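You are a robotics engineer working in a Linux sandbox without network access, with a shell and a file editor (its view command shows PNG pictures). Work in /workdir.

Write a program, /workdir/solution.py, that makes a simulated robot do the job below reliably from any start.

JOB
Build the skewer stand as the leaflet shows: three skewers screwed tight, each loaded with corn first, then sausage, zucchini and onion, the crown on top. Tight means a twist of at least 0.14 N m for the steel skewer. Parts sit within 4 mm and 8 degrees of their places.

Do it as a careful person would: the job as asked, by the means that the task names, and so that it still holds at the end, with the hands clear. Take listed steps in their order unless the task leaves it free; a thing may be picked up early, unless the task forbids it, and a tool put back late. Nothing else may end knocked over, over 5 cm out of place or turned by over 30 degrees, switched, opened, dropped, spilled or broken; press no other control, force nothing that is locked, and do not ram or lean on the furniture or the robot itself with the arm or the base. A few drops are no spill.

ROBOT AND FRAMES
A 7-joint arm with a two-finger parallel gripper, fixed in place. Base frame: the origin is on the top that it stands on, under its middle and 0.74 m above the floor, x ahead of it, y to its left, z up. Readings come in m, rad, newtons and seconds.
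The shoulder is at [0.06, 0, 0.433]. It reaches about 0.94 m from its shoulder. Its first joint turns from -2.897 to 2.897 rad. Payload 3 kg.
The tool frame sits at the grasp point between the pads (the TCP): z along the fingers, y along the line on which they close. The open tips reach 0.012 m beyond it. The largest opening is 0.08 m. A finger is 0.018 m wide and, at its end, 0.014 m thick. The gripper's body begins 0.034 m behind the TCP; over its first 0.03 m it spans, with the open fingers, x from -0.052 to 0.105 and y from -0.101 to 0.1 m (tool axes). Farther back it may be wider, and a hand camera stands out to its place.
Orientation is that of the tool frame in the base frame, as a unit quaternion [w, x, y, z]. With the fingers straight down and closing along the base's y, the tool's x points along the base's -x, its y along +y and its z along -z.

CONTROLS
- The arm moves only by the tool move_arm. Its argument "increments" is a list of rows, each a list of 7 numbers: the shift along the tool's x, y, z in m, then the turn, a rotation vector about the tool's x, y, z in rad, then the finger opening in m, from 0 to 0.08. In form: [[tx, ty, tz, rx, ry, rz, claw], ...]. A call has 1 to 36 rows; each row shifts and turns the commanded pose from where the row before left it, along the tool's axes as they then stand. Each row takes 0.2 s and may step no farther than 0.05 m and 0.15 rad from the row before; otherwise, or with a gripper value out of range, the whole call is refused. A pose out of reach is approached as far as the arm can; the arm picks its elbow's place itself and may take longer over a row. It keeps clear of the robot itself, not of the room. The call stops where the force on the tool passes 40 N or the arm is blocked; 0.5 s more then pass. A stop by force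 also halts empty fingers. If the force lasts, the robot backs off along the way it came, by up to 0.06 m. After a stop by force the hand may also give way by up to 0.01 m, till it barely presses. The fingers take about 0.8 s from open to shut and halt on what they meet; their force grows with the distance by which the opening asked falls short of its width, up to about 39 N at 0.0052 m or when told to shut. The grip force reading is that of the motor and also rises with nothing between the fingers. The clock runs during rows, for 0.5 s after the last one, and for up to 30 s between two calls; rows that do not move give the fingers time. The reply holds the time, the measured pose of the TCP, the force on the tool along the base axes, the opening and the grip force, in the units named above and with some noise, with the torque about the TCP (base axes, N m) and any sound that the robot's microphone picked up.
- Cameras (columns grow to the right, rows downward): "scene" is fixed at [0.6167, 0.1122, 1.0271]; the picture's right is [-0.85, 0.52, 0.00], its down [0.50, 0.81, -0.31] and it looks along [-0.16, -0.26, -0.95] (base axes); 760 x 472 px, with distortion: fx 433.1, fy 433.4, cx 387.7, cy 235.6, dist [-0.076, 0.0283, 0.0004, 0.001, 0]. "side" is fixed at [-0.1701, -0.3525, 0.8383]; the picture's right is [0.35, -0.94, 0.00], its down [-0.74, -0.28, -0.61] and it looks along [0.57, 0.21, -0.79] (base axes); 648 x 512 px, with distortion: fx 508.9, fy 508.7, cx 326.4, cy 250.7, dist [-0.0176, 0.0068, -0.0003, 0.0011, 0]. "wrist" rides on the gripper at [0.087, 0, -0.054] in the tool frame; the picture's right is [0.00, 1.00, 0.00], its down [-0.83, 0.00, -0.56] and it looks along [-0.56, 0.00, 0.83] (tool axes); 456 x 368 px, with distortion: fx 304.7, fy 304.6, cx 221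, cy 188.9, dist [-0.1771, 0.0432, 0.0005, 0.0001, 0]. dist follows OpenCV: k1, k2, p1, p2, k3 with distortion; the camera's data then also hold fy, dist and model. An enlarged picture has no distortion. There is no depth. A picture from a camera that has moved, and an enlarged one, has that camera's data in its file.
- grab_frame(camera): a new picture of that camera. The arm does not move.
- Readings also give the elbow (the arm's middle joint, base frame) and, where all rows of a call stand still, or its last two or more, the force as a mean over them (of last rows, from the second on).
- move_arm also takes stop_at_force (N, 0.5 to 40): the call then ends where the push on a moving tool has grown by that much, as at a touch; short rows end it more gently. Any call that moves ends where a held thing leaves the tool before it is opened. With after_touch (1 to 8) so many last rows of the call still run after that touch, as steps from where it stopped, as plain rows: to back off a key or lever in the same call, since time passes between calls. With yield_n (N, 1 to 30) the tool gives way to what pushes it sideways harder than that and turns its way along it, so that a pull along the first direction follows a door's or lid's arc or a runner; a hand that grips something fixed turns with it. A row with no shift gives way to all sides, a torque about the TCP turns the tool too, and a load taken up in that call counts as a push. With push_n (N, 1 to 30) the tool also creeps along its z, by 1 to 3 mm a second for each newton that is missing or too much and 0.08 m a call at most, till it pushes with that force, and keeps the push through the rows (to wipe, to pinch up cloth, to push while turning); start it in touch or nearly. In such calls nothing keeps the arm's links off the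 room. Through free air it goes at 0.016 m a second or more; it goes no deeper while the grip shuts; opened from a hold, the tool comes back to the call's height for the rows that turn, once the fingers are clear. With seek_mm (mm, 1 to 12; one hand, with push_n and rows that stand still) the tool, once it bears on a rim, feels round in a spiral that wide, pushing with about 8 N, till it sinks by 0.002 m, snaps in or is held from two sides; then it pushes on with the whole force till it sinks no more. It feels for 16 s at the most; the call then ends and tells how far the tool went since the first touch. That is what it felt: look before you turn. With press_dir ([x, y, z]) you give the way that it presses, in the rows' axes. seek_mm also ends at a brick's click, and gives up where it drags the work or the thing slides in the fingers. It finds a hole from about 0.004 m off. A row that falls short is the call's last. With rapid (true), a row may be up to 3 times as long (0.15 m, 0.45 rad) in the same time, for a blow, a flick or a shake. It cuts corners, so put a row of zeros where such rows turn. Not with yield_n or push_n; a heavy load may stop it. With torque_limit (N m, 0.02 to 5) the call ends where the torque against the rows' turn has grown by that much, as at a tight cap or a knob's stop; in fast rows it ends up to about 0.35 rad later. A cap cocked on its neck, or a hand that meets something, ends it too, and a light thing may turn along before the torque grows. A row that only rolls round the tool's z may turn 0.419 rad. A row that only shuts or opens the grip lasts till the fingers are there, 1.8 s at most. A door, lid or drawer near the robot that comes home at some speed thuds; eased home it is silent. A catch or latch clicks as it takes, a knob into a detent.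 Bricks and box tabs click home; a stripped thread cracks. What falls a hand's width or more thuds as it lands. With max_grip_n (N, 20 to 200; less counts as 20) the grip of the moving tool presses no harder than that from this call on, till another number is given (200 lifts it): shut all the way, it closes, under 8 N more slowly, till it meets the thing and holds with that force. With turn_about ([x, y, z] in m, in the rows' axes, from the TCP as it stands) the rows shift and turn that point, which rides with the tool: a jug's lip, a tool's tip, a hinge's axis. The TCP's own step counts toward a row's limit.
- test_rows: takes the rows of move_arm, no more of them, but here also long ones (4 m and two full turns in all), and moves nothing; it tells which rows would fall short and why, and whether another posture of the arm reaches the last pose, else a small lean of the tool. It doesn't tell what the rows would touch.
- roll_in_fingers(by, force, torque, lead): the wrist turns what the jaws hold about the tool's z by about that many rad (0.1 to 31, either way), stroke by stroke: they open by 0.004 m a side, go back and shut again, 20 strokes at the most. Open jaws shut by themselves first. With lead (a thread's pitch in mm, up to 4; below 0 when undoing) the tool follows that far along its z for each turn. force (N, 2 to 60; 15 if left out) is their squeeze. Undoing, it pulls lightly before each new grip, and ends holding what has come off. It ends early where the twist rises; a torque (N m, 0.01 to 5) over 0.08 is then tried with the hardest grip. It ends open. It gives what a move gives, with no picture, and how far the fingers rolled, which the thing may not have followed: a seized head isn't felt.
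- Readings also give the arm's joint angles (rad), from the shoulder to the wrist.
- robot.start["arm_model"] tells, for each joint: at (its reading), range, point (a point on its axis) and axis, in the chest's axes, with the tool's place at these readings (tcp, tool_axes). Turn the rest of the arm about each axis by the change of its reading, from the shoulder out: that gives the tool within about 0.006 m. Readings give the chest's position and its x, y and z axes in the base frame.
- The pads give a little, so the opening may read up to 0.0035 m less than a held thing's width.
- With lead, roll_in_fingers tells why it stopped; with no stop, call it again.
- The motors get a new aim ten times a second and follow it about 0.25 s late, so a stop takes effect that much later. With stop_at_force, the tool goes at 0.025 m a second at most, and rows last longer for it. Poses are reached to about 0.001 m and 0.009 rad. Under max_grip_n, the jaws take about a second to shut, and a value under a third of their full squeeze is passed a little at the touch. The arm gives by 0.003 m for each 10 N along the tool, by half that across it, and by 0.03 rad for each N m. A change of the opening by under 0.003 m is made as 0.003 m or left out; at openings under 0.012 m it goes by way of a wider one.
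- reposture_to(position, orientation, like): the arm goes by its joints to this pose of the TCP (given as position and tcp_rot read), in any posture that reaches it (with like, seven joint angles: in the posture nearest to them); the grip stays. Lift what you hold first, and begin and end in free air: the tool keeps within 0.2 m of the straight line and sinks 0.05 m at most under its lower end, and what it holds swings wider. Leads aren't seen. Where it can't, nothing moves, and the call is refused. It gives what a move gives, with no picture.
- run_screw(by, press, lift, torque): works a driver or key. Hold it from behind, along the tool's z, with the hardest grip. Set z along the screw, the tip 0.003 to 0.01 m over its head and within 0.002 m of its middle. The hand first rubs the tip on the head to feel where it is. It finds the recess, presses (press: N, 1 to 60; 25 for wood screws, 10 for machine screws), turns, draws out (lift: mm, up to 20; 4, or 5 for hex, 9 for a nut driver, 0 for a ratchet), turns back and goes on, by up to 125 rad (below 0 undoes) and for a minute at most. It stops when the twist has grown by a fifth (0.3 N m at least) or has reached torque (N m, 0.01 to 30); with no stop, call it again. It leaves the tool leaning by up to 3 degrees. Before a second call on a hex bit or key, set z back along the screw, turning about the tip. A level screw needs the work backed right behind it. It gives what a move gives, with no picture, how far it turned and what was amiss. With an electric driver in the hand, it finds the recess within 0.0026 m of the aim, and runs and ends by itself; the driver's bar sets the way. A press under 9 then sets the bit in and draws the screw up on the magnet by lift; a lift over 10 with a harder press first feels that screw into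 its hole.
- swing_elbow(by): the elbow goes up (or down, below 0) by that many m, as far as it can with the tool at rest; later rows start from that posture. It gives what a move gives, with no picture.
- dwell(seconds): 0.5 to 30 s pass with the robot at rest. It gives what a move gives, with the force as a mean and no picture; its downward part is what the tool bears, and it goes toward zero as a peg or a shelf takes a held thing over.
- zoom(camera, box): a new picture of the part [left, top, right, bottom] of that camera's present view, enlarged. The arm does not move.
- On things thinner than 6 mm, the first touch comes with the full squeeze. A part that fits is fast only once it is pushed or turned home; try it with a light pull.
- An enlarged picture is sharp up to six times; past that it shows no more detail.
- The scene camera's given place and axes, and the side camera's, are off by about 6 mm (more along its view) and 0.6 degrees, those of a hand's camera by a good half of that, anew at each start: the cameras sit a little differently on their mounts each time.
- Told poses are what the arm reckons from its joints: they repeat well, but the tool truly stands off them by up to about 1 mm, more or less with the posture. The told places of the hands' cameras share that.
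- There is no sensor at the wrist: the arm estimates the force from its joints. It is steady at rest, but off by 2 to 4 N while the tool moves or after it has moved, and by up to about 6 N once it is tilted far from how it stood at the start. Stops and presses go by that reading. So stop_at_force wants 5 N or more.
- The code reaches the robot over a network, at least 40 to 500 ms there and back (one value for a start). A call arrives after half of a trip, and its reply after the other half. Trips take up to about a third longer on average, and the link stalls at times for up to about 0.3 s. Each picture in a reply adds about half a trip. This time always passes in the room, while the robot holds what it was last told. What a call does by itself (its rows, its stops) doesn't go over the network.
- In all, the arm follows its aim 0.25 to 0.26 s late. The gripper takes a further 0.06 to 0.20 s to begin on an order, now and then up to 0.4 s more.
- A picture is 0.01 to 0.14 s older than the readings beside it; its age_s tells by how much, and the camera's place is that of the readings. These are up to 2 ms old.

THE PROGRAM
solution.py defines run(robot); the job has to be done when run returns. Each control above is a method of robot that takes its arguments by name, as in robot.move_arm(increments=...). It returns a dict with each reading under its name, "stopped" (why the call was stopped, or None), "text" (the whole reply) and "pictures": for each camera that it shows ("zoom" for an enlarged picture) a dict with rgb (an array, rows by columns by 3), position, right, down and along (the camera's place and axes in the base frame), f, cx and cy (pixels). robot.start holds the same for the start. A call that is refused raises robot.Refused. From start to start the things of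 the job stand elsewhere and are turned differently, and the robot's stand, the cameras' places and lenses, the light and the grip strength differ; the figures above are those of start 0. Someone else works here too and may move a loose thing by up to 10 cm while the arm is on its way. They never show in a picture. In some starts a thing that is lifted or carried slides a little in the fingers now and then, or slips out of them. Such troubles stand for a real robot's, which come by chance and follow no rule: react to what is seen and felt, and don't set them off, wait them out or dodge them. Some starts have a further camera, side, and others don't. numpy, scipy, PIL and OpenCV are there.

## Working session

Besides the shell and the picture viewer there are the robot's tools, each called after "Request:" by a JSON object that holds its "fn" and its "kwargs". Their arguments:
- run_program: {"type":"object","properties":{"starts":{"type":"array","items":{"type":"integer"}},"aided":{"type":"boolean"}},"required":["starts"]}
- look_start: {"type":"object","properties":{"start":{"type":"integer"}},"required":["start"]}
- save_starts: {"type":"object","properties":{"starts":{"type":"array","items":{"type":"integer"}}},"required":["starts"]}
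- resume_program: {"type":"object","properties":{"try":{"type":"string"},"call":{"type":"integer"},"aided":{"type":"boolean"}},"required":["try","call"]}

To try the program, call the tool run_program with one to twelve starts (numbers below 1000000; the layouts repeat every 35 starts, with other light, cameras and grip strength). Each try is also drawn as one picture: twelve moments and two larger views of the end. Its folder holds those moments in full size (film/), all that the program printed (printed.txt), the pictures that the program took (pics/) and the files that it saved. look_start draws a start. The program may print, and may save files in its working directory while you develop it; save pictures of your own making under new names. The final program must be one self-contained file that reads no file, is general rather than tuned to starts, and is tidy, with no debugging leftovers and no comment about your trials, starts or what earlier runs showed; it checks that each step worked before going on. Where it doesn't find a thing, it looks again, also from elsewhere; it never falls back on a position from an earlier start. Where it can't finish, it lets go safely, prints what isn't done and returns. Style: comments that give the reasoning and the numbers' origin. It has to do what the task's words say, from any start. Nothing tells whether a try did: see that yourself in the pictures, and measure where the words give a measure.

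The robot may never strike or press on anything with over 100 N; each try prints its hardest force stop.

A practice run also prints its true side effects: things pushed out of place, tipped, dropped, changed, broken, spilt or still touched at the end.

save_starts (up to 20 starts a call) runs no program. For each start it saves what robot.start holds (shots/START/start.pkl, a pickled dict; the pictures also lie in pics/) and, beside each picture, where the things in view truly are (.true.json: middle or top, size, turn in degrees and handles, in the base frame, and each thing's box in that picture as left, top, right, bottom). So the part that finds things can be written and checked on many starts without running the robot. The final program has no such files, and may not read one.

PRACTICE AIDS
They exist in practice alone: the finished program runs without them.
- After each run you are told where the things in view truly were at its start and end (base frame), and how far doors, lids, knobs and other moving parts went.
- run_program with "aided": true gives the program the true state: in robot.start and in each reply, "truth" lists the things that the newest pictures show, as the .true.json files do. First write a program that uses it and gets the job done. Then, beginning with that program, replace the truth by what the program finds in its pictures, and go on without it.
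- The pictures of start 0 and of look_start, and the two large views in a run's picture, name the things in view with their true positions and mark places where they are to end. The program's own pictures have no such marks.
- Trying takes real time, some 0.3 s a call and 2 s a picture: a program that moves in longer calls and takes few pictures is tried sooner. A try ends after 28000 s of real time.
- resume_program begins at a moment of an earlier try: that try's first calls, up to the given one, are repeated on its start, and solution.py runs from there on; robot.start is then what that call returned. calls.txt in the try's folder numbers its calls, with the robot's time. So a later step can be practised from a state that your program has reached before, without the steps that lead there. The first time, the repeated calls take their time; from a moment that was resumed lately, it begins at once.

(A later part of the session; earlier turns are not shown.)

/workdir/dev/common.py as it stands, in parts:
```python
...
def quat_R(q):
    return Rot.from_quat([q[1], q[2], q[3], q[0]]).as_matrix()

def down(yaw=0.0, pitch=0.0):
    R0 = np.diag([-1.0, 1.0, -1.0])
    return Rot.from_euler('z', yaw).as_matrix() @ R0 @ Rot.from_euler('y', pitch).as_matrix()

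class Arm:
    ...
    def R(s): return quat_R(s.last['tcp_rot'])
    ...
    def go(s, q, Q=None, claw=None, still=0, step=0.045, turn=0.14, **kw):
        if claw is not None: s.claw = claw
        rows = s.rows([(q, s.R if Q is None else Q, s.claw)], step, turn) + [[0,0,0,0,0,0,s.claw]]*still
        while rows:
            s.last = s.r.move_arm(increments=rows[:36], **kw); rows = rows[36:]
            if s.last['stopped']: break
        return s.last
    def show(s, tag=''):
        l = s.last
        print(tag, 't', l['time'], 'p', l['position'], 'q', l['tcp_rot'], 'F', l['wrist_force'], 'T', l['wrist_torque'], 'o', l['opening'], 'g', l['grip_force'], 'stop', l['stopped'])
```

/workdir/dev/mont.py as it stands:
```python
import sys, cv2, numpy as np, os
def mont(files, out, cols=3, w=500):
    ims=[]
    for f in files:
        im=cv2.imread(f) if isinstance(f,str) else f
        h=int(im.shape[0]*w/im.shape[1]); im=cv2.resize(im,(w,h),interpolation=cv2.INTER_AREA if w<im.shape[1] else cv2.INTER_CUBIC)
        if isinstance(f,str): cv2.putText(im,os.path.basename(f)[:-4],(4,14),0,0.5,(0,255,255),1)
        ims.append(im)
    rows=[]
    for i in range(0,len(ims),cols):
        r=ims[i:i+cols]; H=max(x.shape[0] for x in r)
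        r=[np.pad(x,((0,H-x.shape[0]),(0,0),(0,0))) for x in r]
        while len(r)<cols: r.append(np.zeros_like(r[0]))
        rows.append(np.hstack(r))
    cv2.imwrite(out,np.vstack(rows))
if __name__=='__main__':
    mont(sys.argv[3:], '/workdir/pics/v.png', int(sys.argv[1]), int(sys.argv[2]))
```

View /workdir/pics/v.png

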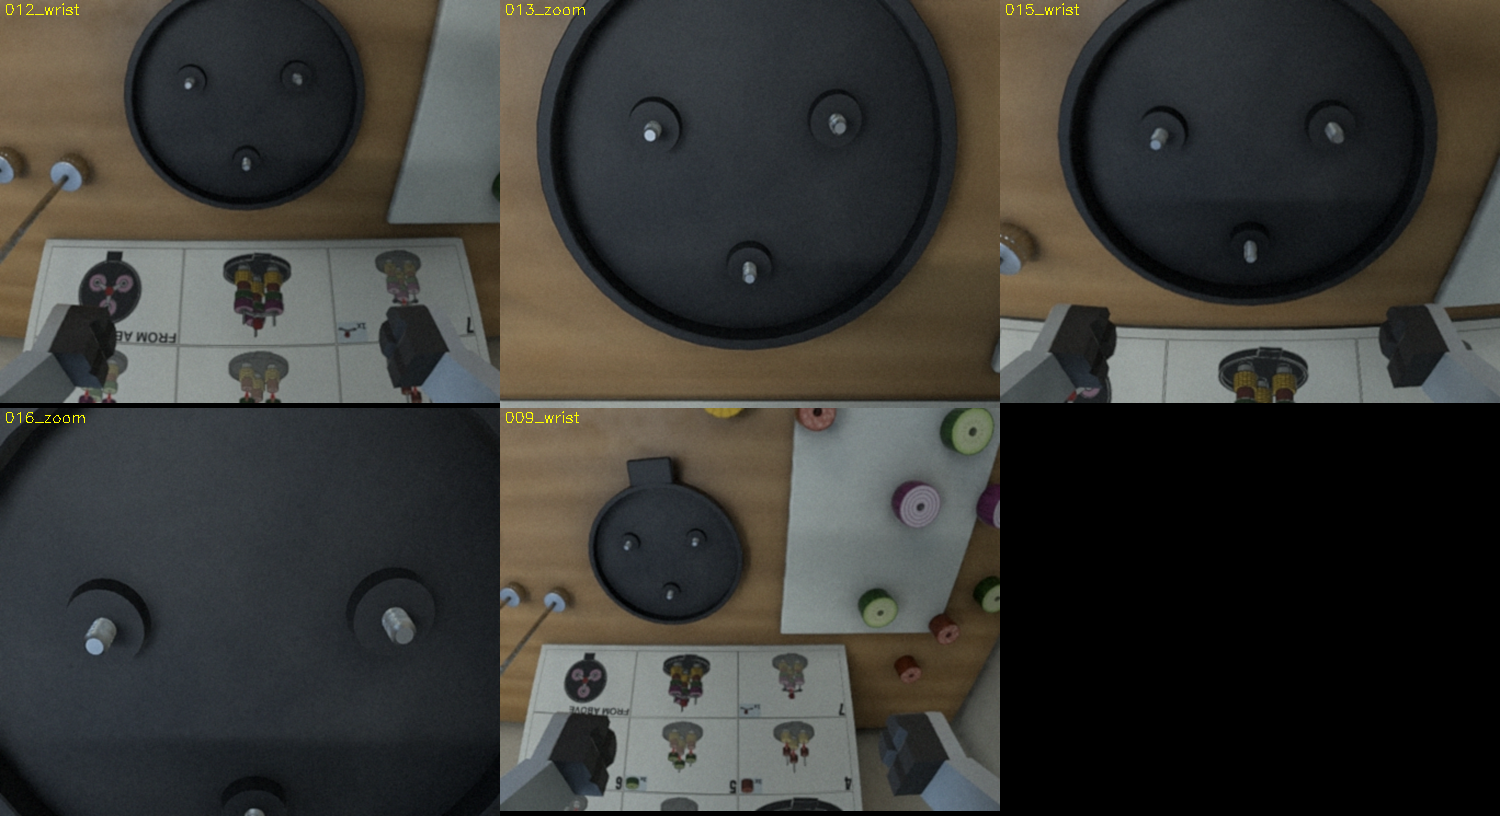

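```bash
cd /workdir; cat >> dev/common.py <<'EOF'

def project(c, P):
    d = np.atleast_2d(P) - c['position']
    x = d @ c['right'] / (d @ c['along']); y = d @ c['down'] / (d @ c['along'])
    if 'dist' in c:
        k1, k2, p1, p2, k3 = c['dist']; r2 = x*x + y*y; g = 1 + r2*(k1 + r2*(k2 + r2*k3))
        x, y = x*g + 2*p1*x*y + p2*(r2 + 2*x*x), y*g + p1*(r2 + 2*y*y) + 2*p2*x*y
    return np.stack([c['f']*x + c['cx'], c.get('fy', c['f'])*y + c['cy']], -1)

def wrist_cam(a):
    c = dict(a.r.start['pictures']['wrist'])
    R0 = quat_R(a.r.start['tcp_rot']); p0 = np.array(a.r.start['position'])
    M = a.R @ R0.T
    c['position'] = a.p + M @ (c['position'] - p0)
    for k in ('right', 'down', 'along'): c[k] = M @ c[k]
    return c

def zoom_at(a, P, size):
    c = wrist_cam(a); u, v = project(c, P)[0]
    w = c['f'] * size / np.linalg.norm(np.array(P) - c['position']) / 2; h = w * 368 / 456
    u = np.clip(u, w, 456 - w); v = np.clip(v, h, 368 - h)
    return a.r.zoom(camera='wrist', box=[int(u-w), int(v-h), int(u+w), int(v+h)])['pictures']['zoom']
EOF
cat > dev/e2.py <<'EOF'
def run(robot):
    a = Arm(robot)
    log = []
    robot.zoom(camera='wrist', box=[30, 250, 160, 360])
    a.go([0.3, -0.3, 0.3], down(-np.pi/2))
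    pan = np.array([0.214, -0.361, 0.02])
    for yaw, z, back in [(-np.pi/2, 0.14, 0.03), (-np.pi/2, 0.24, 0.06), (-np.pi, 0.22, 0.05), (-np.pi/2, 0.22, 0.0), (0, 0.22, 0.05), (np.pi/2, 0.22, 0.05)]:
        d = np.array([np.cos(yaw), np.sin(yaw), 0])
        a.go([pan[0]-back*d[0], pan[1]-back*d[1], z], down(yaw), still=1); a.show()
        log.append((a.last, zoom_at(a, pan, 0.13)))
    a.go([0.214, -0.33, 0.25], down(0))
    a.go([0.068, -0.38, 0.25], down(-np.pi/2))
    a.go([0.068, -0.39, 0.19], down(-np.pi/2)); a.show()
    robot.grab_frame(camera='wrist')
    zoom_at(a, [0.068, -0.425, 0.145], 0.04)
    zoom_at(a, [0.068, -0.425, 0.01], 0.06)
    a.go([0.068, -0.425, 0.19], down(-np.pi/2)); a.show()
    zoom_at(a, [0.068, -0.425, 0.145], 0.04)
    a.go([0.068, -0.425, 0.145], down(-np.pi/2)); a.show()
    robot.grab_frame(camera='wrist')
    zoom_at(a, [0.068, -0.425, 0.145], 0.04)
    zoom_at(a, [0.068, -0.425, 0.01], 0.06)
    a.go([0.068, -0.425, 0.22], down(-np.pi/2)); a.show()
    a.go([-0.011, -0.33, 0.22], down(-np.pi/2)); a.show()
    zoom_at(a, [-0.011, -0.311, 0.01], 0.13)
    a.go([0.28, -0.25, 0.22], down(-np.pi/2)); a.show()
    for P in ([0.282, -0.208, 0.014], [0.362, -0.224, 0.022], [0.475, -0.304, 0.021], [0.512, -0.229, 0.02]):
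        a.go([P[0], P[1], 0.11], down(-np.pi/2)); a.show()
        zoom_at(a, P, 0.075)
    pickle.dump(log, open('log.pkl', 'wb'))
EOF
cat dev/common.py dev/e2.py > solution.py
```

```text
(no output)
```

Request:
{"fn": "run_program", "kwargs": {"starts": [1]}}

```text
start 1: the program ran to its end; ended at 41 s after 38 calls; force stops 0; side effects: none; picture: runs/004_start1/film.png
truly, at the start (base frame, m): skewer pan middle [0.214, -0.361, 0.013], turned -178.0 degrees; corn wheel middle [0.604, -0.125, 0.014], turned -86.0 degrees; sausage slice middle [0.362, -0.224, 0.022], turned 36.0 degrees; zucchini slice middle [0.623, -0.416, 0.011], turned 179.0 degrees; onion slice middle [0.49, -0.135, 0.012], turned -133.0 degrees; corn wheel middle [0.282, -0.208, 0.014], turned 39.0 degrees; sausage slice middle [0.561, -0.463, 0.022], turned 44.0 degrees; zucchini slice middle [0.512, -0.229, 0.02], turned 60.0 degrees; onion slice middle [0.578, -0.3, 0.017], turned -179.0 degrees; corn wheel middle [0.324, -0.085, 0.014], turned -58.0 degrees; sausage slice middle [0.537, -0.542, 0.013], turned 153.0 degrees; zucchini slice middle [0.461, -0.432, 0.02], turned 85.0 degrees; onion slice middle [0.475, -0.304, 0.021], turned 154.0 degrees; skewer crown middle [-0.011, -0.311, 0.017], turned -168.0 degrees; steel skewer middle [0.068, -0.425, 0.078], turned 163.0 degrees; steel skewer middle [0.006, -0.417, 0.078], turned 158.0 degrees
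truly, at the end (base frame, m): skewer pan middle [0.214, -0.361, 0.013], turned -178.0 degrees; corn wheel middle [0.604, -0.125, 0.014], turned -86.0 degrees; sausage slice middle [0.362, -0.224, 0.022], turned 36.0 degrees; zucchini slice middle [0.623, -0.416, 0.011], turned 179.0 degrees; onion slice middle [0.49, -0.135, 0.012], turned -133.0 degrees; corn wheel middle [0.282, -0.208, 0.014], turned 39.0 degrees; sausage slice middle [0.561, -0.463, 0.022], turned 44.0 degrees; zucchini slice middle [0.512, -0.229, 0.02], turned 60.0 degrees; onion slice middle [0.578, -0.3, 0.017], turned -179.0 degrees; corn wheel middle [0.324, -0.085, 0.014], turned -58.0 degrees; sausage slice middle [0.537, -0.542, 0.013], turned 153.0 degrees; zucchini slice middle [0.461, -0.432, 0.02], turned 85.0 degrees; onion slice middle [0.475, -0.304, 0.021], turned 154.0 degrees; skewer crown middle [-0.011, -0.311, 0.017], turned -168.0 degrees; steel skewer middle [0.068, -0.425, 0.078], turned 163.0 degrees; steel skewer middle [0.006, -0.417, 0.078], turned 158.0 degrees
 t 5.2 p [0.2137, -0.3317, 0.1398] q [-0.001, 0.706, 0.708, -0.002] F [-0.2, -1.5, -1.8] T [0.19, -0.19, -0.15] o 0.08 g 0.1 stop None
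 t 7.0 p [0.2146, -0.301, 0.2399] q [0.0, 0.708, 0.707, 0.0] F [-0.3, -0.9, -0.1] T [0.25, -0.03, -0.13] o 0.08 g 0.1 stop None
 t 10.4 p [0.2642, -0.3609, 0.2193] q [0.0, 1.0, 0.0, 0.0] F [0.8, 0.0, 0.6] T [0.07, 0.02, -0.09] o 0.08 g 0.1 stop None
 t 13.8 p [0.2139, -0.3613, 0.2207] q [0.001, 0.707, 0.708, 0.002] F [0.4, -0.9, 0.2] T [0.22, 0.09, -0.22] o 0.08 g 0.1 stop None
 t 17.2 p [0.1643, -0.3611, 0.2206] q [-0.001, 0.0, 1.0, -0.002] F [-0.7, -0.3, 0.1] T [0.09, -0.15, 0.02] o 0.08 g 0.1 stop None
 t 20.6 p [0.213, -0.4113, 0.2189] q [0.001, 0.707, -0.707, -0.002] F [0.1, -0.3, 0.0] T [0.07, -0.12, -0.02] o 0.08 g 0.1 stop None
 t 27.9 p [0.0679, -0.3905, 0.1898] q [-0.001, 0.706, 0.708, -0.001] F [0.8, -0.3, 0.9] T [0.2, -0.08, -0.02] o 0.08 g 0.0 stop None
 t 29.4 p [0.0685, -0.4243, 0.1896] q [-0.001, 0.706, 0.708, 0.0] F [-1.3, -0.9, 0.6] T [0.24, -0.22, 0.01] o 0.08 g 0.2 stop None
 t 30.4 p [0.068, -0.4253, 0.1452] q [0.003, 0.71, 0.705, 0.002] F [-0.3, 0.0, 0.1] T [0.06, -0.12, 0.01] o 0.08 g 0.0 stop None
 t 32.0 p [0.0682, -0.4248, 0.2207] q [0.0, 0.707, 0.708, -0.002] F [-1.0, -1.0, -0.3] T [0.25, -0.35, -0.04] o 0.08 g 0.0 stop None
 t 33.5 p [-0.0112, -0.3303, 0.2197] q [0.0, 0.707, 0.708, -0.001] F [-0.9, -0.1, 0.9] T [0.1, -0.15, 0.02] o 0.08 g 0.0 stop None
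 t 35.7 p [0.2805, -0.2503, 0.2202] q [-0.002, 0.708, 0.706, -0.001] F [-0.7, 0.7, 0.5] T [0.12, -0.11, -0.17] o 0.08 g 0.0 stop None
 t 36.9 p [0.2822, -0.2085, 0.1102] q [0.001, 0.705, 0.709, -0.001] F [0.0, -0.2, 0.8] T [0.06, -0.15, 0.01] o 0.08 g 0.1 stop None
 t 38.1 p [0.3617, -0.2244, 0.1104] q [0.0, 0.71, 0.705, 0.001] F [-0.4, -0.5, 0.2] T [0.12, -0.18, -0.16] o 0.08 g 0.1 stop None
 t 39.8 p [0.4756, -0.303, 0.1097] q [-0.002, 0.706, 0.708, 0.001] F [-0.2, -0.6, 0.2] T [0.18, -0.16, -0.19] o 0.08 g 0.0 stop None
 t 40.9 p [0.5112, -0.2289, 0.1096] q [0.004, 0.707, 0.708, -0.001] F [0.9, -0.6, 0.3] T [0.23, -0.09, -0.18] o 0.08 g 0.0 stop None
```

```bash
cd /workdir; ls runs/004_start1/pics/*.png | wc -l; python3 dev/mont.py 4 400 $(ls runs/004_start1/pics/*.png | grep -v 000_)
```

```text
22
```

View /workdir/pics/v.png

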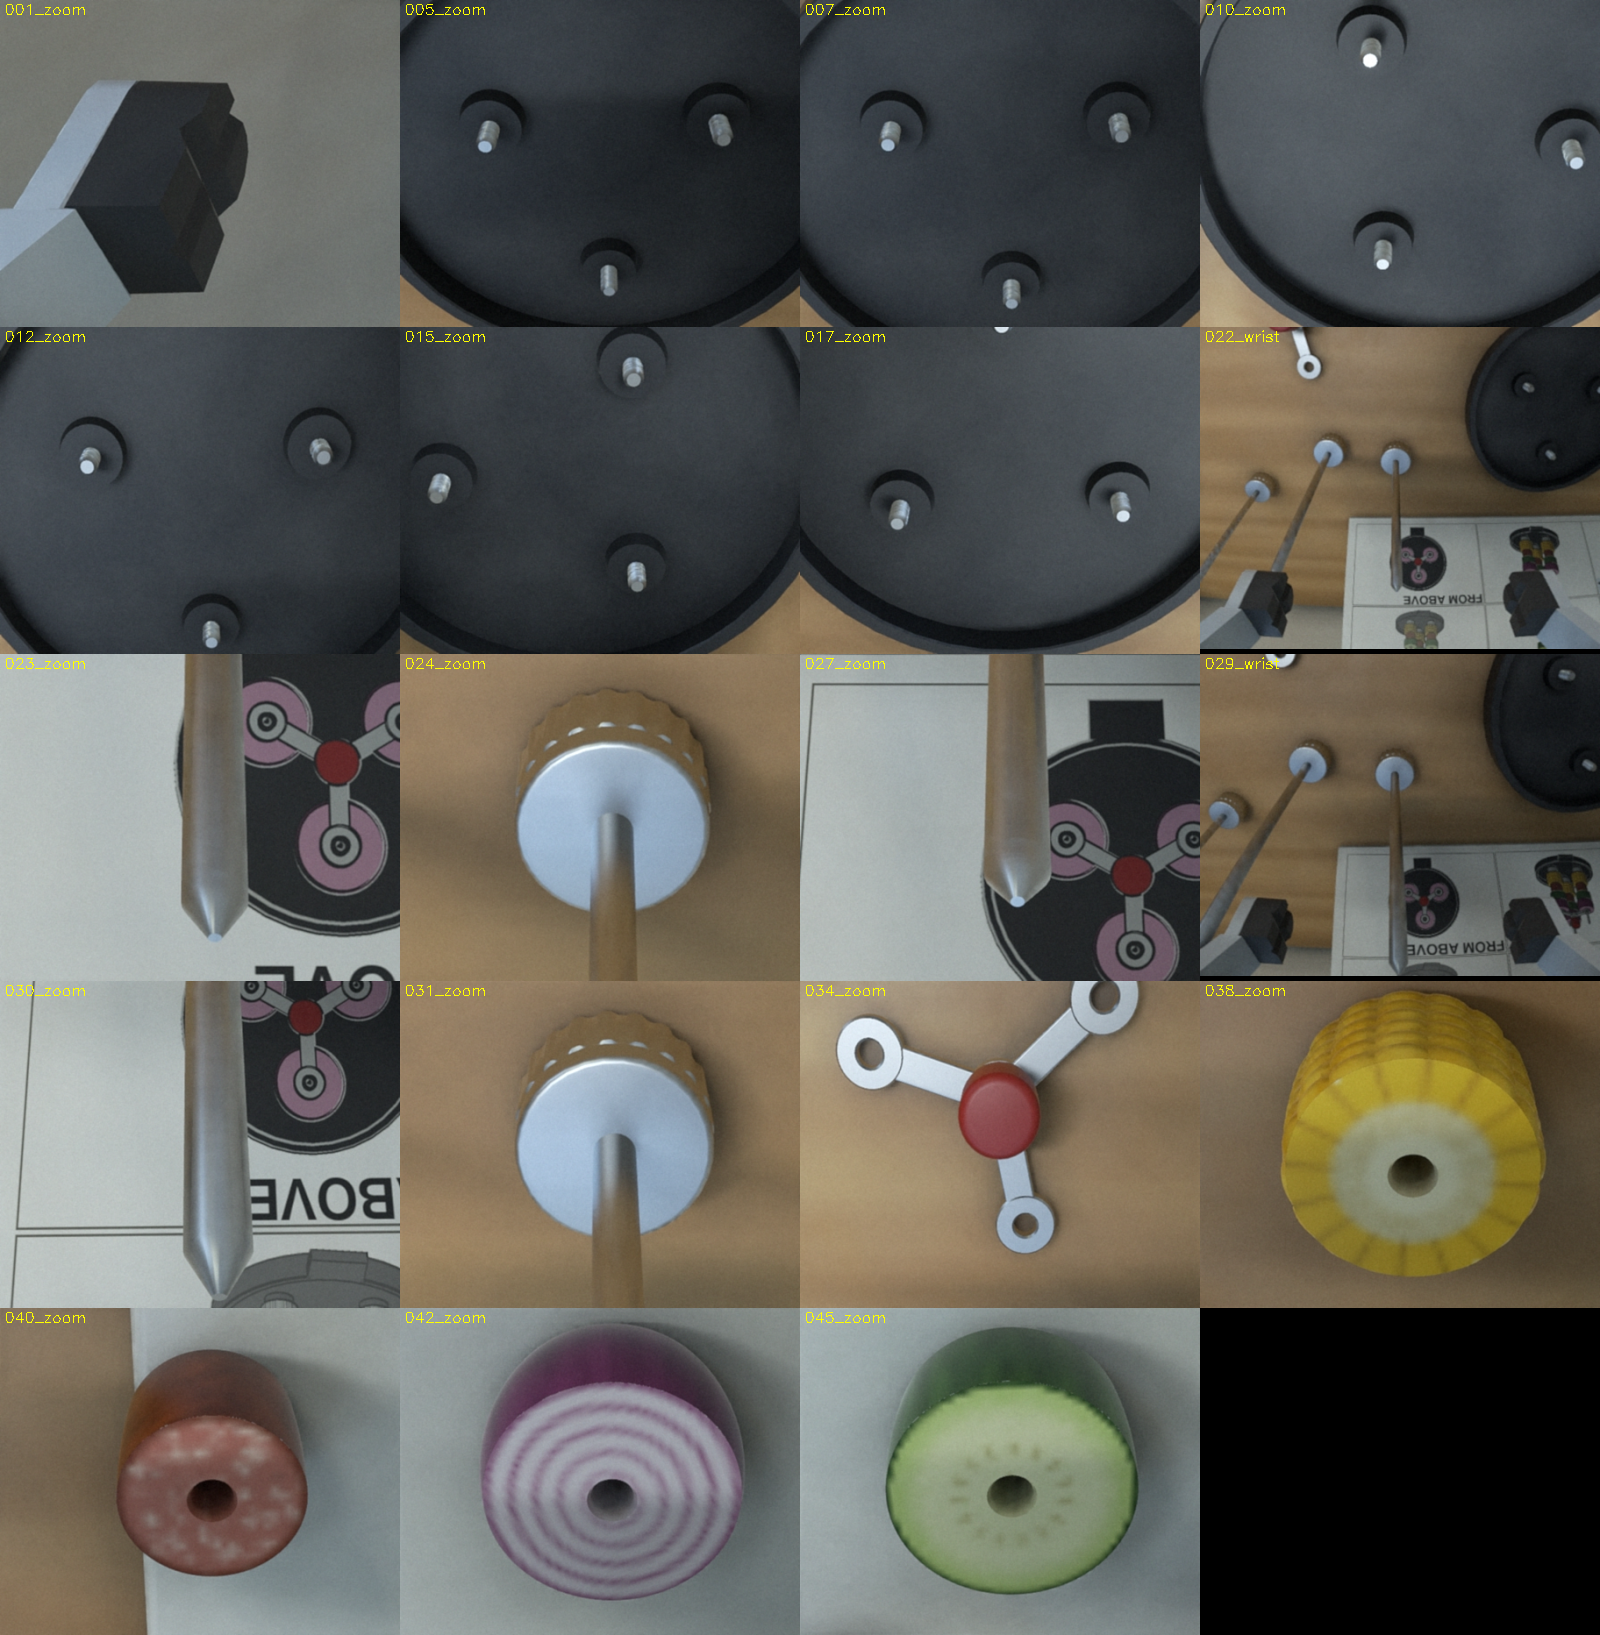

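```bash
cd /workdir; cat > dev/ba0.py <<'EOF'
import sys; sys.path.insert(0,'dev')
from common import *
from scipy.optimize import least_squares
log=pickle.load(open('runs/004_start1/log.pkl','rb'))
pan=np.array([0.214,-0.361]); 
def studs(x,y,th,R,z): return np.array([[x+R*np.cos(th+k*2*np.pi/3),y+R*np.sin(th+k*2*np.pi/3),z] for k in range(3)])
S=studs(0.214,-0.3725,np.radians(-88),0.043,0.025)
def circ(P,r,z,n=48):
    t=np.arange(n)*2*np.pi/n
    return np.stack([P[0]+r*np.cos(t),P[1]+r*np.sin(t),np.full(n,z)],1)
obs=[];vis=[]
for i,(l,c) in enumerate(log):
    g=np.log(cv2.GaussianBlur(c['rgb'].astype(np.float32).mean(2),(0,0),1.0)+10)
    gx=cv2.Sobel(g,cv2.CV_32F,1,0)/8; gy=cv2.Sobel(g,cv2.CV_32F,0,1)/8
    im=c['rgb'][:,:,::-1].copy()
    for k,P in enumerate(S):
        pts=np.vstack([project(c,circ(P,0.0023,0.025)),project(c,circ(P,0.003,0.0235)),project(c,circ(P,0.003,0.017))])
        hull=cv2.convexHull(pts.astype(np.float32))[:,0]
        seg=np.roll(hull,-1,0)-hull; L=np.linalg.norm(seg,axis=1); cs=np.r_[0,np.cumsum(L)]
        s=np.arange(0,cs[-1],1.0); j=np.searchsorted(cs,s,'right')-1
        q=hull[j]+seg[j]*((s-cs[j])/L[j])[:,None]; n=np.stack([seg[j,1],-seg[j,0]],1)/L[j][:,None]
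        if ((q-q.mean(0))*n).sum()<0: n=-n
        up=project(c,P)[0]-project(c,P-[0,0,0.01])[0]; up/=np.linalg.norm(up)
        keep=n@up>-0.3; q=q[keep]; n=n[keep]
        best=(0,0,0)
        for step,rng,c0 in ((1,30,None),(0.2,1.2,1)):
            d=np.arange(-rng,rng+1e-6,step); D=np.stack(np.meshgrid(d,d),-1).reshape(-1,2)+best[1:]
            X=(q[None]+D[:,None]).astype(np.float32)
            sc=-(cv2.remap(gx,X[...,0],X[...,1],1)*n[:,0]+cv2.remap(gy,X[...,0],X[...,1],1)*n[:,1])
            sc=np.clip(sc,-.1,.15).mean(1); b=sc.argmax(); best=(sc[b],*D[b])
        uv=project(c,P)[0]+best[1:]
        if best[0]>0.05 and 8<uv[0]<448 and 20<uv[1]<360:
            obs.append((i,k,uv))
            for p in q+best[1:]: cv2.circle(im,tuple(np.round(p).astype(int)),0,(0,0,255))
        print(i,k,np.round(best,2))
    vis.append(im)
from mont import mont; mont(vis,'pics/v.png',3,520)
def res(x):
    S=studs(x[0],x[1],x[2],x[3],0.025); r=[]
    for i,k,uv in obs:
        l,c=log[i]; R=quat_R(l['tcp_rot']); c=dict(c)
        c['position']=c['position']+R@x[4:7]; M=Rot.from_rotvec(R@x[7:10]).as_matrix()
        for a in('right','down','along'): c[a]=M@c[a]
        r+=list((project(c,S[k])[0]-uv)/c['f']*np.linalg.norm(S[k]-c['position'])*1000)
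    return np.array(r+list(x[4:7]/0.004*0.1)+list(x[7:10]/0.006*0.1))
o=least_squares(res,[0.214,-0.3725,np.radians(-88),0.043,0,0,0,0,0,0],x_scale=0.001)
print(np.round(o.x,5), np.degrees(o.x[2]), np.round(o.fun,2)); print(studs(*o.x[:4],0.025))
EOF
python3 dev/ba0.py
```

```text
0 0 [ 0.15  7.2  -1.8 ]
0 1 [ 0.15  9.8  -6.2 ]
0 2 [ 0.15  5.6  -6.  ]
1 0 [ 0.14  5.6  -6.  ]
1 1 [ 0.15  5.6  -8.8 ]
1 2 [ 0.13  5.   -7.8 ]
2 0 [ 0.13  9.6  -9.2 ]
2 1 [  0.11   8.   -11.2 ]
2 2 [ 0.14  8.   -7.  ]
3 0 [  0.15   5.2  -10.4 ]
3 1 [  0.14   6.2  -15.4 ]
3 2 [  0.14   4.8  -14.4 ]
4 0 [ 0.15  3.2  -9.8 ]
4 1 [ 0.15  4.8  -9.4 ]
4 2 [  0.14   4.4  -14.  ]
5 0 [  0.06   7.4  -15.  ]
5 1 [  0.14   6.   -11.  ]
5 2 [  0.12   7.4  -11.8 ]
[ 2.13800e-01 -3.72790e-01 -1.53431e+00  4.18300e-02 -7.61000e-03
 -3.07000e-03  6.48000e-03 -5.38000e-03  3.01000e-03  1.80000e-04] -87.9097257907146 [-0.13 -0.12  0.08 -0.21 -0.21  0.1  -0.16 -0.12  0.    0.03 -0.06  0.07
  0.05 -0.22  0.22  0.13  0.03 -0.15  0.03 -0.18  0.15  0.05 -0.13  0.07
 -0.08  0.02 -0.06  0.08  0.1   0.32 -0.02  0.11  0.18 -0.   -0.19 -0.08
  0.16 -0.09  0.05  0.  ]
[[ 0.21532195 -0.4145945   0.025     ]
 [ 0.24923697 -0.35056645  0.025     ]
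 [ 0.17682955 -0.3532092   0.025     ]]
```

View /workdir/pics/v.png

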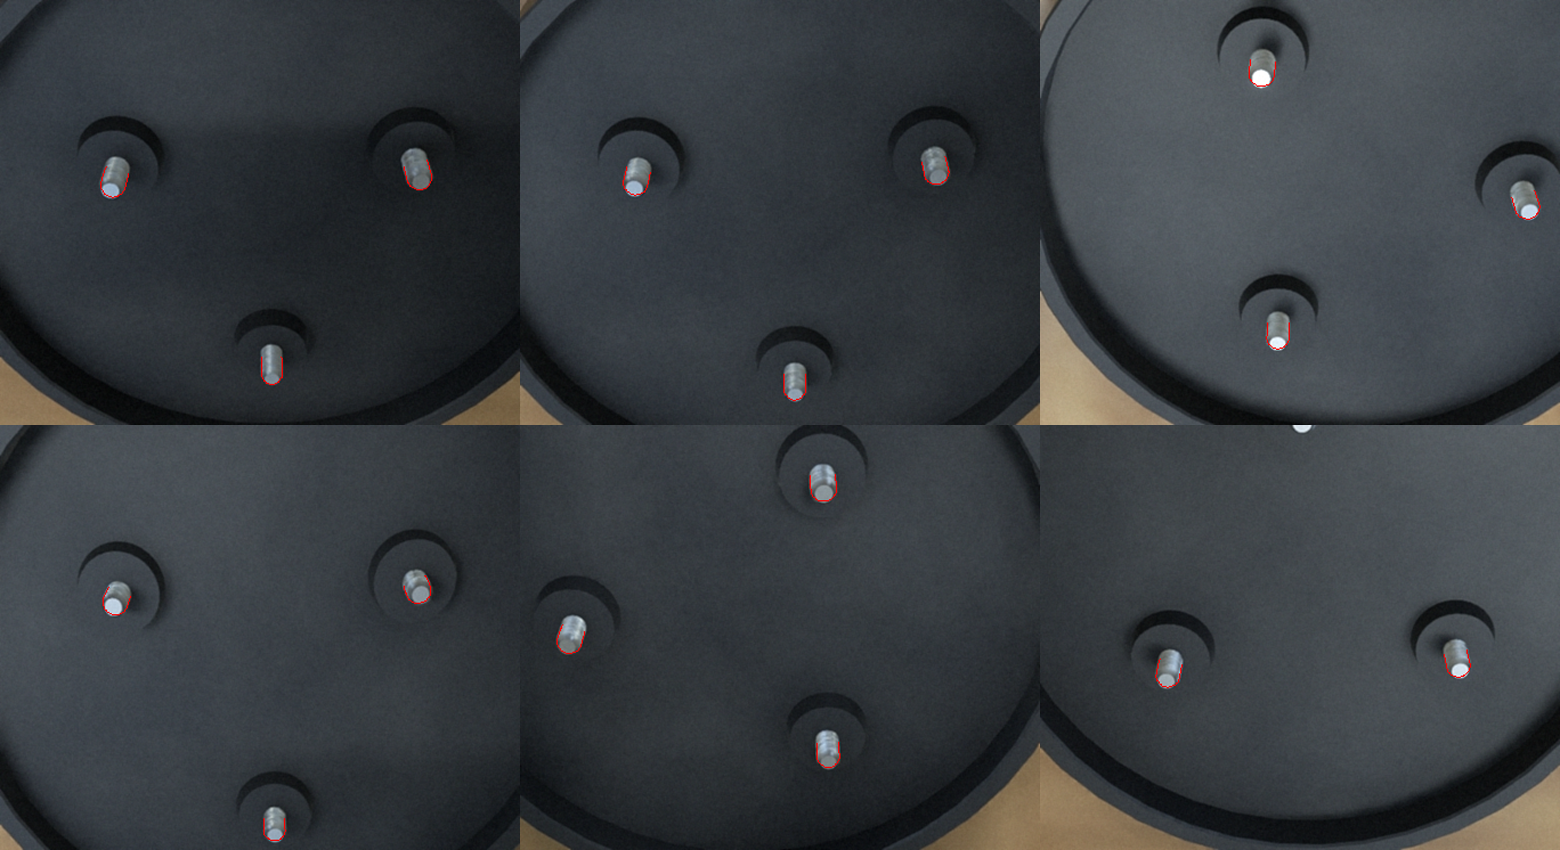

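```bash
cd /workdir; cat > dev/e3.py <<'EOF'
def run(robot):
    a = Arm(robot)
    Q = down(-np.pi/2)
    a.go([0.3, -0.3, 0.3], Q)
    sk = [0.068, -0.425]; st = [0.1768, -0.3532]
    a.go([*sk, 0.2], Q, claw=0.03)
    a.go([*sk, 0.136], Q, step=0.02); a.show('at')
    a.go([*sk, 0.136], Q, claw=0.0, still=3); a.show('shut'); print(a.last['text'])
    robot.grab_frame(camera='wrist')
    a.go([*sk, 0.176], Q, step=0.02); a.show('lifted')
    robot.grab_frame(camera='wrist')
    zoom_at(a, [*sk, 0.05], 0.06)
    zoom_at(a, [*sk, 0.176], 0.05)
    a.go([*st, 0.176], Q); a.show('over')
    zoom_at(a, [*st, 0.05], 0.08)
    a.go([*st, 0.166], Q); a.show('over')
    a.go([*st, 0.14], Q, step=0.004, stop_at_force=6); a.show('touch'); print(a.last['text'])
    zoom_at(a, [*st, 0.03], 0.06)
    for i in range(6):
        a.last = robot.roll_in_fingers(by=6.0, force=15, torque=0.17, lead=1.0); a.show('roll'); print(a.last['text'])
        zoom_at(a, [*st, 0.03], 0.06)
EOF
cat dev/common.py dev/e3.py > solution.py
```

```text
(no output)
```

Request:
{"fn": "run_program", "kwargs": {"starts": [1], "aided": true}}

```text
start 1: the program ran to its end; ended at 168 s after 26 calls; force stops 0; side effects: none; picture: runs/005_start1/film.png
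truly, at the start (base frame, m): skewer pan middle [0.214, -0.361, 0.013], turned -178.0 degrees; corn wheel middle [0.604, -0.125, 0.014], turned -86.0 degrees; sausage slice middle [0.362, -0.224, 0.022], turned 36.0 degrees; zucchini slice middle [0.623, -0.416, 0.011], turned 179.0 degrees; onion slice middle [0.49, -0.135, 0.012], turned -133.0 degrees; corn wheel middle [0.282, -0.208, 0.014], turned 39.0 degrees; sausage slice middle [0.561, -0.463, 0.022], turned 44.0 degrees; zucchini slice middle [0.512, -0.229, 0.02], turned 60.0 degrees; onion slice middle [0.578, -0.3, 0.017], turned -179.0 degrees; corn wheel middle [0.324, -0.085, 0.014], turned -58.0 degrees; sausage slice middle [0.537, -0.542, 0.013], turned 153.0 degrees; zucchini slice middle [0.461, -0.432, 0.02], turned 85.0 degrees; onion slice middle [0.475, -0.304, 0.021], turned 154.0 degrees; skewer crown middle [-0.011, -0.311, 0.017], turned -168.0 degrees; steel skewer middle [0.068, -0.425, 0.078], turned 163.0 degrees; steel skewer middle [0.006, -0.417, 0.078], turned 158.0 degrees
truly, at the end (base frame, m): skewer pan middle [0.213, -0.36, 0.013], turned -178.0 degrees; corn wheel middle [0.604, -0.125, 0.014], turned -86.0 degrees; sausage slice middle [0.362, -0.224, 0.022], turned 36.0 degrees; zucchini slice middle [0.623, -0.416, 0.011], turned 179.0 degrees; onion slice middle [0.49, -0.135, 0.012], turned -133.0 degrees; corn wheel middle [0.282, -0.208, 0.014], turned 39.0 degrees; sausage slice middle [0.561, -0.463, 0.022], turned 44.0 degrees; zucchini slice middle [0.512, -0.229, 0.02], turned 60.0 degrees; onion slice middle [0.578, -0.3, 0.017], turned -179.0 degrees; corn wheel middle [0.324, -0.085, 0.014], turned -58.0 degrees; sausage slice middle [0.537, -0.542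, 0.013], turned 153.0 degrees; zucchini slice middle [0.461, -0.432, 0.02], turned 85.0 degrees; onion slice middle [0.475, -0.304, 0.021], turned 154.0 degrees; skewer crown middle [-0.011, -0.311, 0.017], turned -168.0 degrees; steel skewer middle [0.176, -0.352, 0.092], turned -174.0 degrees; steel skewer middle [0.006, -0.417, 0.078], turned 158.0 degrees
.122, 0.7229]
chest position: [0.0001, -0.0, 0.4331]
chest axes: [[1.0, 0.0, 0.0], [0.0, 1.0, 0.0], [0.0, 0.0, 1.0]]
fingers rolled: 6.004
strokes: 4
roll t 96.3 p [0.1765, -0.3527, 0.1507] q [-0.006, 0.361, 0.933, -0.002] F [0.4, 0.4, 2.0] T [0.13, -0.12, -0.11] o 0.0127 g 0.1 stop None
time: 96.3
position: [0.1765, -0.3527, 0.1507]
tcp_rot: [-0.006, 0.361, 0.933, -0.002]
wrist_force: [0.4, 0.4, 2.0]
mean force: [0.39, 0.33, 1.87]
wrist_torque: [0.13, -0.12, -0.11]
opening: 0.0127
grip_force: 0.1
joint angles: [-0.812, 0.229, -0.339, 2.773, 0.384, 0.171, -0.784]
elbow: [0.1411, -0.1261, 0.7228]
chest position: [0.0001, -0.0, 0.4331]
chest axes: [[1.0, 0.0, 0.0], [0.0, 1.0, 0.0], [0.0, 0.0, 1.0]]
fingers rolled: 6.004
strokes: 4
roll t 115.3 p [0.177, -0.3529, 0.1503] q [0.002, 0.973, -0.229, -0.001] F [0.4, 0.3, 1.0] T [0.09, -0.05, -0.06] o 0.0127 g 0.0 stop None
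time: 115.3
position: [0.177, -0.3529, 0.1503]
tcp_rot: [0.002, 0.973, -0.229, -0.001]
wrist_force: [0.4, 0.3, 1.0]
mean force: [0.54, 0.13, 1.17]
wrist_torque: [0.09, -0.05, -0.06]
opening: 0.0127
grip_force: 0.0
joint angles: [-0.222, 0.365, -0.808, 2.707, 0.981, 0.307, 1.649]
elbow: [0.2089, -0.095, 0.7081]
chest position: [0.0001, -0.0, 0.4331]
chest axes: [[1.0, 0.0, 0.0], [0.0, 1.0, 0.0], [0.0, 0.0, 1.0]]
fingers rolled: 6.004
strokes: 3
roll t 142.1 p [0.1784, -0.3529, 0.1502] q [0.001, 0.996, -0.091, -0.005] F [0.7, -0.7, 1.8] T [0.13, 0.05, 0.0] o 0.0127 g 0.0 stop None
time: 142.1
position: [0.1784, -0.3529, 0.1502]
tcp_rot: [0.001, 0.996, -0.091, -0.005]
wrist_force: [0.7, -0.7, 1.8]
mean force: [0.45, -0.29, 1.98]
wrist_torque: [0.13, 0.05, 0.0]
opening: 0.0127
grip_force: 0.0
joint angles: [-0.271, 0.344, -0.766, 2.714, 0.913, 0.288, 1.422]
elbow: [0.201, -0.099, 0.71]
chest position: [0.0001, -0.0, 0.4331]
chest axes: [[1.0, 0.0, 0.0], [0.0, 1.0, 0.0], [0.0, 0.0, 1.0]]
fingers rolled: 6.004
strokes: 3
roll t 167.7 p [0.175, -0.3532, 0.1502] q [-0.001, 0.999, 0.046, -0.003] F [-0.5, -0.6, 0.5] T [0.25, -0.19, -0.13] o 0.0128 g 0.0 stop None
time: 167.7
position: [0.175, -0.3532, 0.1502]
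tcp_rot: [-0.001, 0.999, 0.046, -0.003]
wrist_force: [-0.5, -0.6, 0.5]
mean force: [-0.65, -0.13, 0.66]
wrist_torque: [0.25, -0.19, -0.13]
opening: 0.0128
grip_force: 0.0
joint angles: [-0.34, 0.323, -0.716, 2.721, 0.866, 0.271, 1.171]
elbow: [0.192, -0.104, 0.7131]
chest position: [0.0001, -0.0, 0.4331]
chest axes: [[1.0, 0.0, 0.0], [0.0, 1.0, 0.0], [0.0, 0.0, 1.0]]
fingers rolled: 6.004
strokes: 3
```

```bash
cd /workdir; grep -vE "^(chest|elbow|position|tcp_rot|wrist_|opening|grip_force|time)" runs/005_start1/printed.txt | head -70;  python3 dev/mont.py 4 400 $(ls runs/005_start1/pics/*.png | grep -v 000_)
```

```text
at t 6.5 p [0.068, -0.4253, 0.1362] q [0.0, 0.707, 0.707, 0.0] F [-0.9, -1.0, 1.5] T [0.2, -0.08, -0.03] o 0.0298 g 0.0 stop None
shut t 8.3 p [0.0681, -0.4253, 0.1362] q [-0.002, 0.707, 0.707, -0.002] F [-0.2, -1.3, 1.4] T [0.26, -0.12, -0.03] o 0.0055 g 38.0 stop None
mean force: [-0.3, -1.4, 1.38]
joint angles: [-0.852, 0.424, -0.546, 2.557, 0.775, 0.3, -0.541]
joints allow a turn about the tool's z of: [2.967, -4.538]
lifted t 9.5 p [0.0683, -0.4247, 0.1764] q [0.0, 0.707, 0.707, 0.0] F [-0.3, 0.7, -1.4] T [0.01, -0.09, -0.17] o 0.0056 g 38.2 stop None
over t 12.1 p [0.1764, -0.3541, 0.1758] q [0.0, 0.707, 0.707, 0.0] F [-0.8, -1.3, -1.8] T [0.23, -0.14, -0.18] o 0.0056 g 37.9 stop None
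over t 13.8 p [0.1773, -0.3522, 0.1663] q [0.0, 0.707, 0.707, 0.0] F [-1.0, -0.9, -0.2] T [0.24, -0.15, -0.06] o 0.0056 g 37.8 stop None
touch t 15.5 p [0.1766, -0.3528, 0.1532] q [0.0, 0.707, 0.707, 0.0] F [0.2, 0.4, 1.2] T [0.1, -0.04, -0.11] o 0.0056 g 37.5 stop stopped in row 5: the force on the tool changed by as much as was asked; the commanded pose now lies on the row's line, as far along as the tool got
joint angles: [-0.511, 0.26, -0.579, 2.749, 0.686, 0.225, -0.176]
joints allow a turn about the tool's z of: [2.618, -4.887]
stopped in row 5: the force on the tool changed by as much as was asked; the commanded pose now lies on the row's line, as far along as the tool got
roll t 41.6 p [0.1763, -0.3524, 0.1525] q [-0.001, 0.602, 0.799, 0.001] F [-0.3, 0.5, 0.8] T [0.12, -0.06, -0.2] o 0.0127 g 0.1 stop None
mean force: [-0.19, 0.49, 0.86]
joint angles: [-0.621, 0.243, -0.49, 2.758, 0.588, 0.208, -0.386]
fingers rolled: 6.004
strokes: 4
roll t 68.9 p [0.1764, -0.3526, 0.1518] q [-0.002, 0.486, 0.874, 0.0] F [0.7, 0.1, 0.6] T [0.12, -0.02, -0.02] o 0.0127 g 0.0 stop None
mean force: [0.72, 0.08, 0.59]
joint angles: [-0.728, 0.232, -0.403, 2.766, 0.494, 0.187, -0.593]
fingers rolled: 6.004
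strokes: 4
roll t 96.3 p [0.1765, -0.3527, 0.1507] q [-0.006, 0.361, 0.933, -0.002] F [0.4, 0.4, 2.0] T [0.13, -0.12, -0.11] o 0.0127 g 0.1 stop None
mean force: [0.39, 0.33, 1.87]
joint angles: [-0.812, 0.229, -0.339, 2.773, 0.384, 0.171, -0.784]
fingers rolled: 6.004
strokes: 4
roll t 115.3 p [0.177, -0.3529, 0.1503] q [0.002, 0.973, -0.229, -0.001] F [0.4, 0.3, 1.0] T [0.09, -0.05, -0.06] o 0.0127 g 0.0 stop None
mean force: [0.54, 0.13, 1.17]
joint angles: [-0.222, 0.365, -0.808, 2.707, 0.981, 0.307, 1.649]
fingers rolled: 6.004
strokes: 3
roll t 142.1 p [0.1784, -0.3529, 0.1502] q [0.001, 0.996, -0.091, -0.005] F [0.7, -0.7, 1.8] T [0.13, 0.05, 0.0] o 0.0127 g 0.0 stop None
mean force: [0.45, -0.29, 1.98]
joint angles: [-0.271, 0.344, -0.766, 2.714, 0.913, 0.288, 1.422]
fingers rolled: 6.004
strokes: 3
roll t 167.7 p [0.175, -0.3532, 0.1502] q [-0.001, 0.999, 0.046, -0.003] F [-0.5, -0.6, 0.5] T [0.25, -0.19, -0.13] o 0.0128 g 0.0 stop None
mean force: [-0.65, -0.13, 0.66]
joint angles: [-0.34, 0.323, -0.716, 2.721, 0.866, 0.271, 1.171]
fingers rolled: 6.004
strokes: 3
```

View /workdir/pics/v.png

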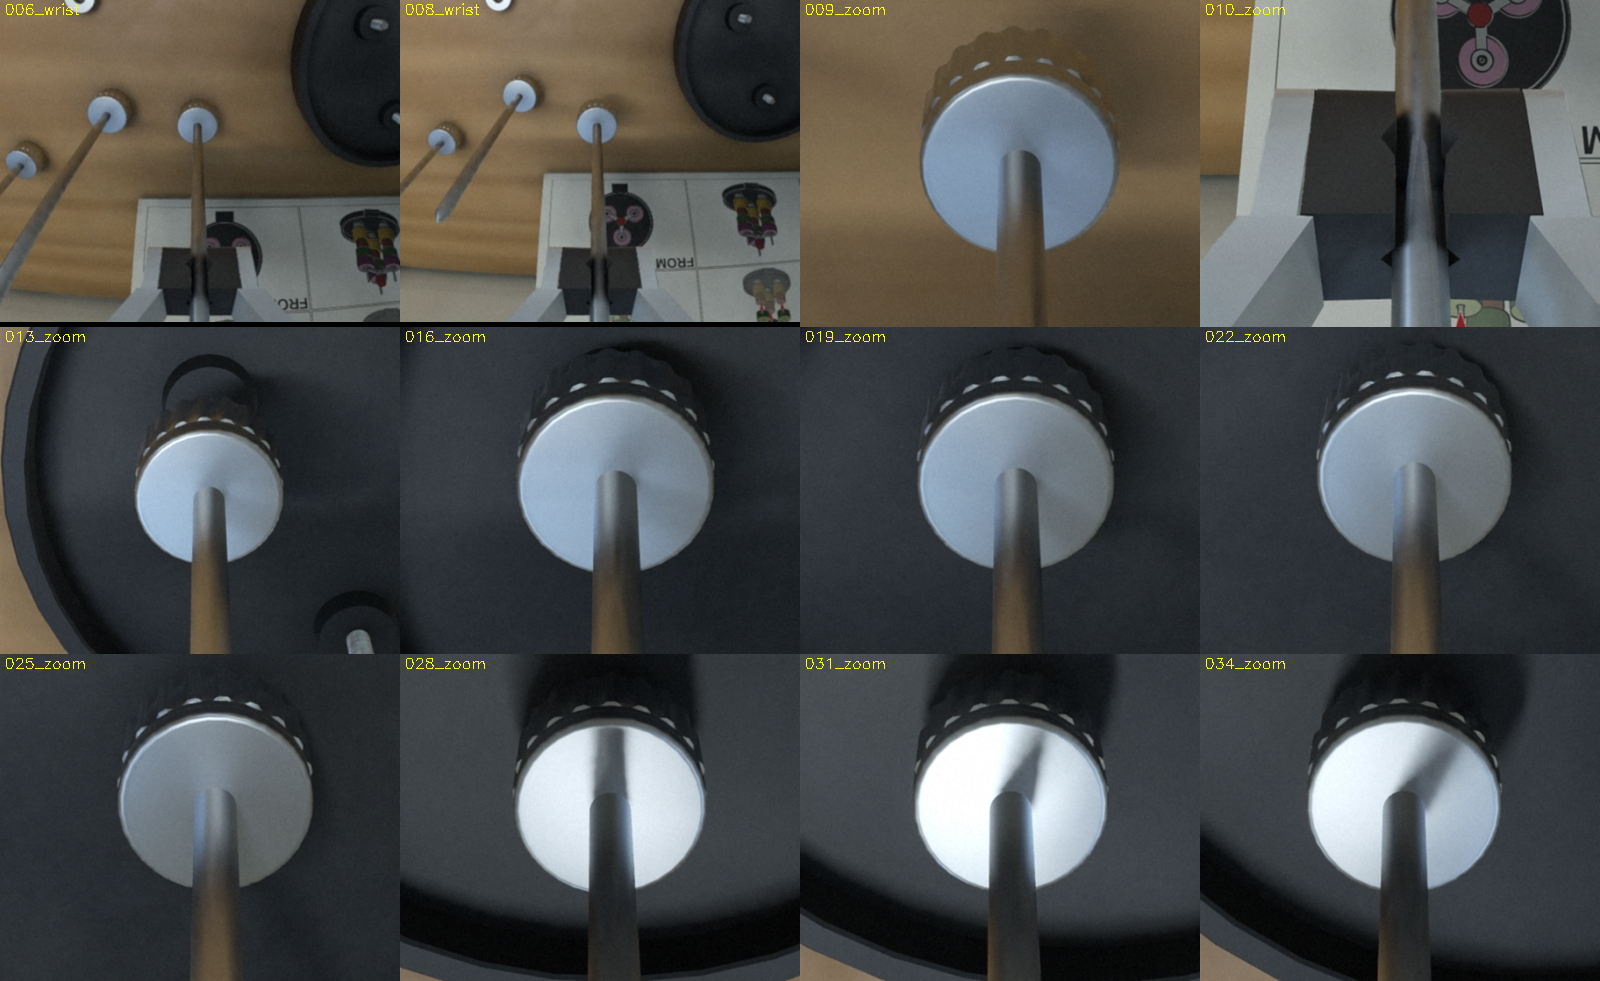

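```bash
cd /workdir; cat runs/005_start1/calls.txt | head -20; cat > dev/e4.py <<'EOF'
def tr(a, name, near):
    c = [t for t in a.last['truth'] if t['name'] == name]
    if not c: return None
    t = min(c, key=lambda t: np.linalg.norm(np.array(t['centre'][:2]) - near[:2]))
    return t['centre'], t['yaw'], t['tilt']
def run(robot):
    a = Arm(robot); a.claw = 0.0
    st = np.array([0.1768, -0.3532])
    def mv(rows, tag, **kw):
        a.last = robot.move_arm(increments=rows, **kw)
        l = a.last
        print(tag, l['time'], 'yaw %.1f' % np.degrees(np.arctan2(-a.R[1,0], -a.R[0,0])), l['position'], 'F', l['wrist_force'], 'Tz', l['wrist_torque'][2], l['opening'], l['grip_force'], tr(a, 'steel skewer', st), tr(a, 'skewer pan', st), l['stopped'], [x for x in l['text'].split('\n') if 'sound' in x or 'hear' in x])
    for s in range(7):
        for k in range(4 if s else 2):
            mv([[0,0,0.0001,0,0,0.35,0.0]]*3, 'turn')
        mv([[0,0,0,0,0,0,0.016]]*2, 'open')
        mv([[0,0,0,0,0,-0.35,0.016]]*12, 'back')
        mv([[0,0,0,0,0,0,0.0]]*2, 'shut')
EOF
cat dev/common.py dev/e4.py > solution.py
```

```text
1 3.0 s move_arm
2 5.0 s move_arm
3 6.5 s move_arm
4 8.3 s move_arm
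5 8.4 s grab_frame
6 9.5 s move_arm
7 9.7 s grab_frame
8 9.8 s zoom
9 10.0 s zoom
10 12.1 s move_arm
11 12.2 s zoom
12 13.8 s move_arm
13 15.5 s move_arm
14 15.6 s zoom
15 41.6 s roll_in_fingers
16 41.7 s zoom
17 68.9 s roll_in_fingers
18 69.0 s zoom
19 96.3 s roll_in_fingers
20 96.4 s zoom
```

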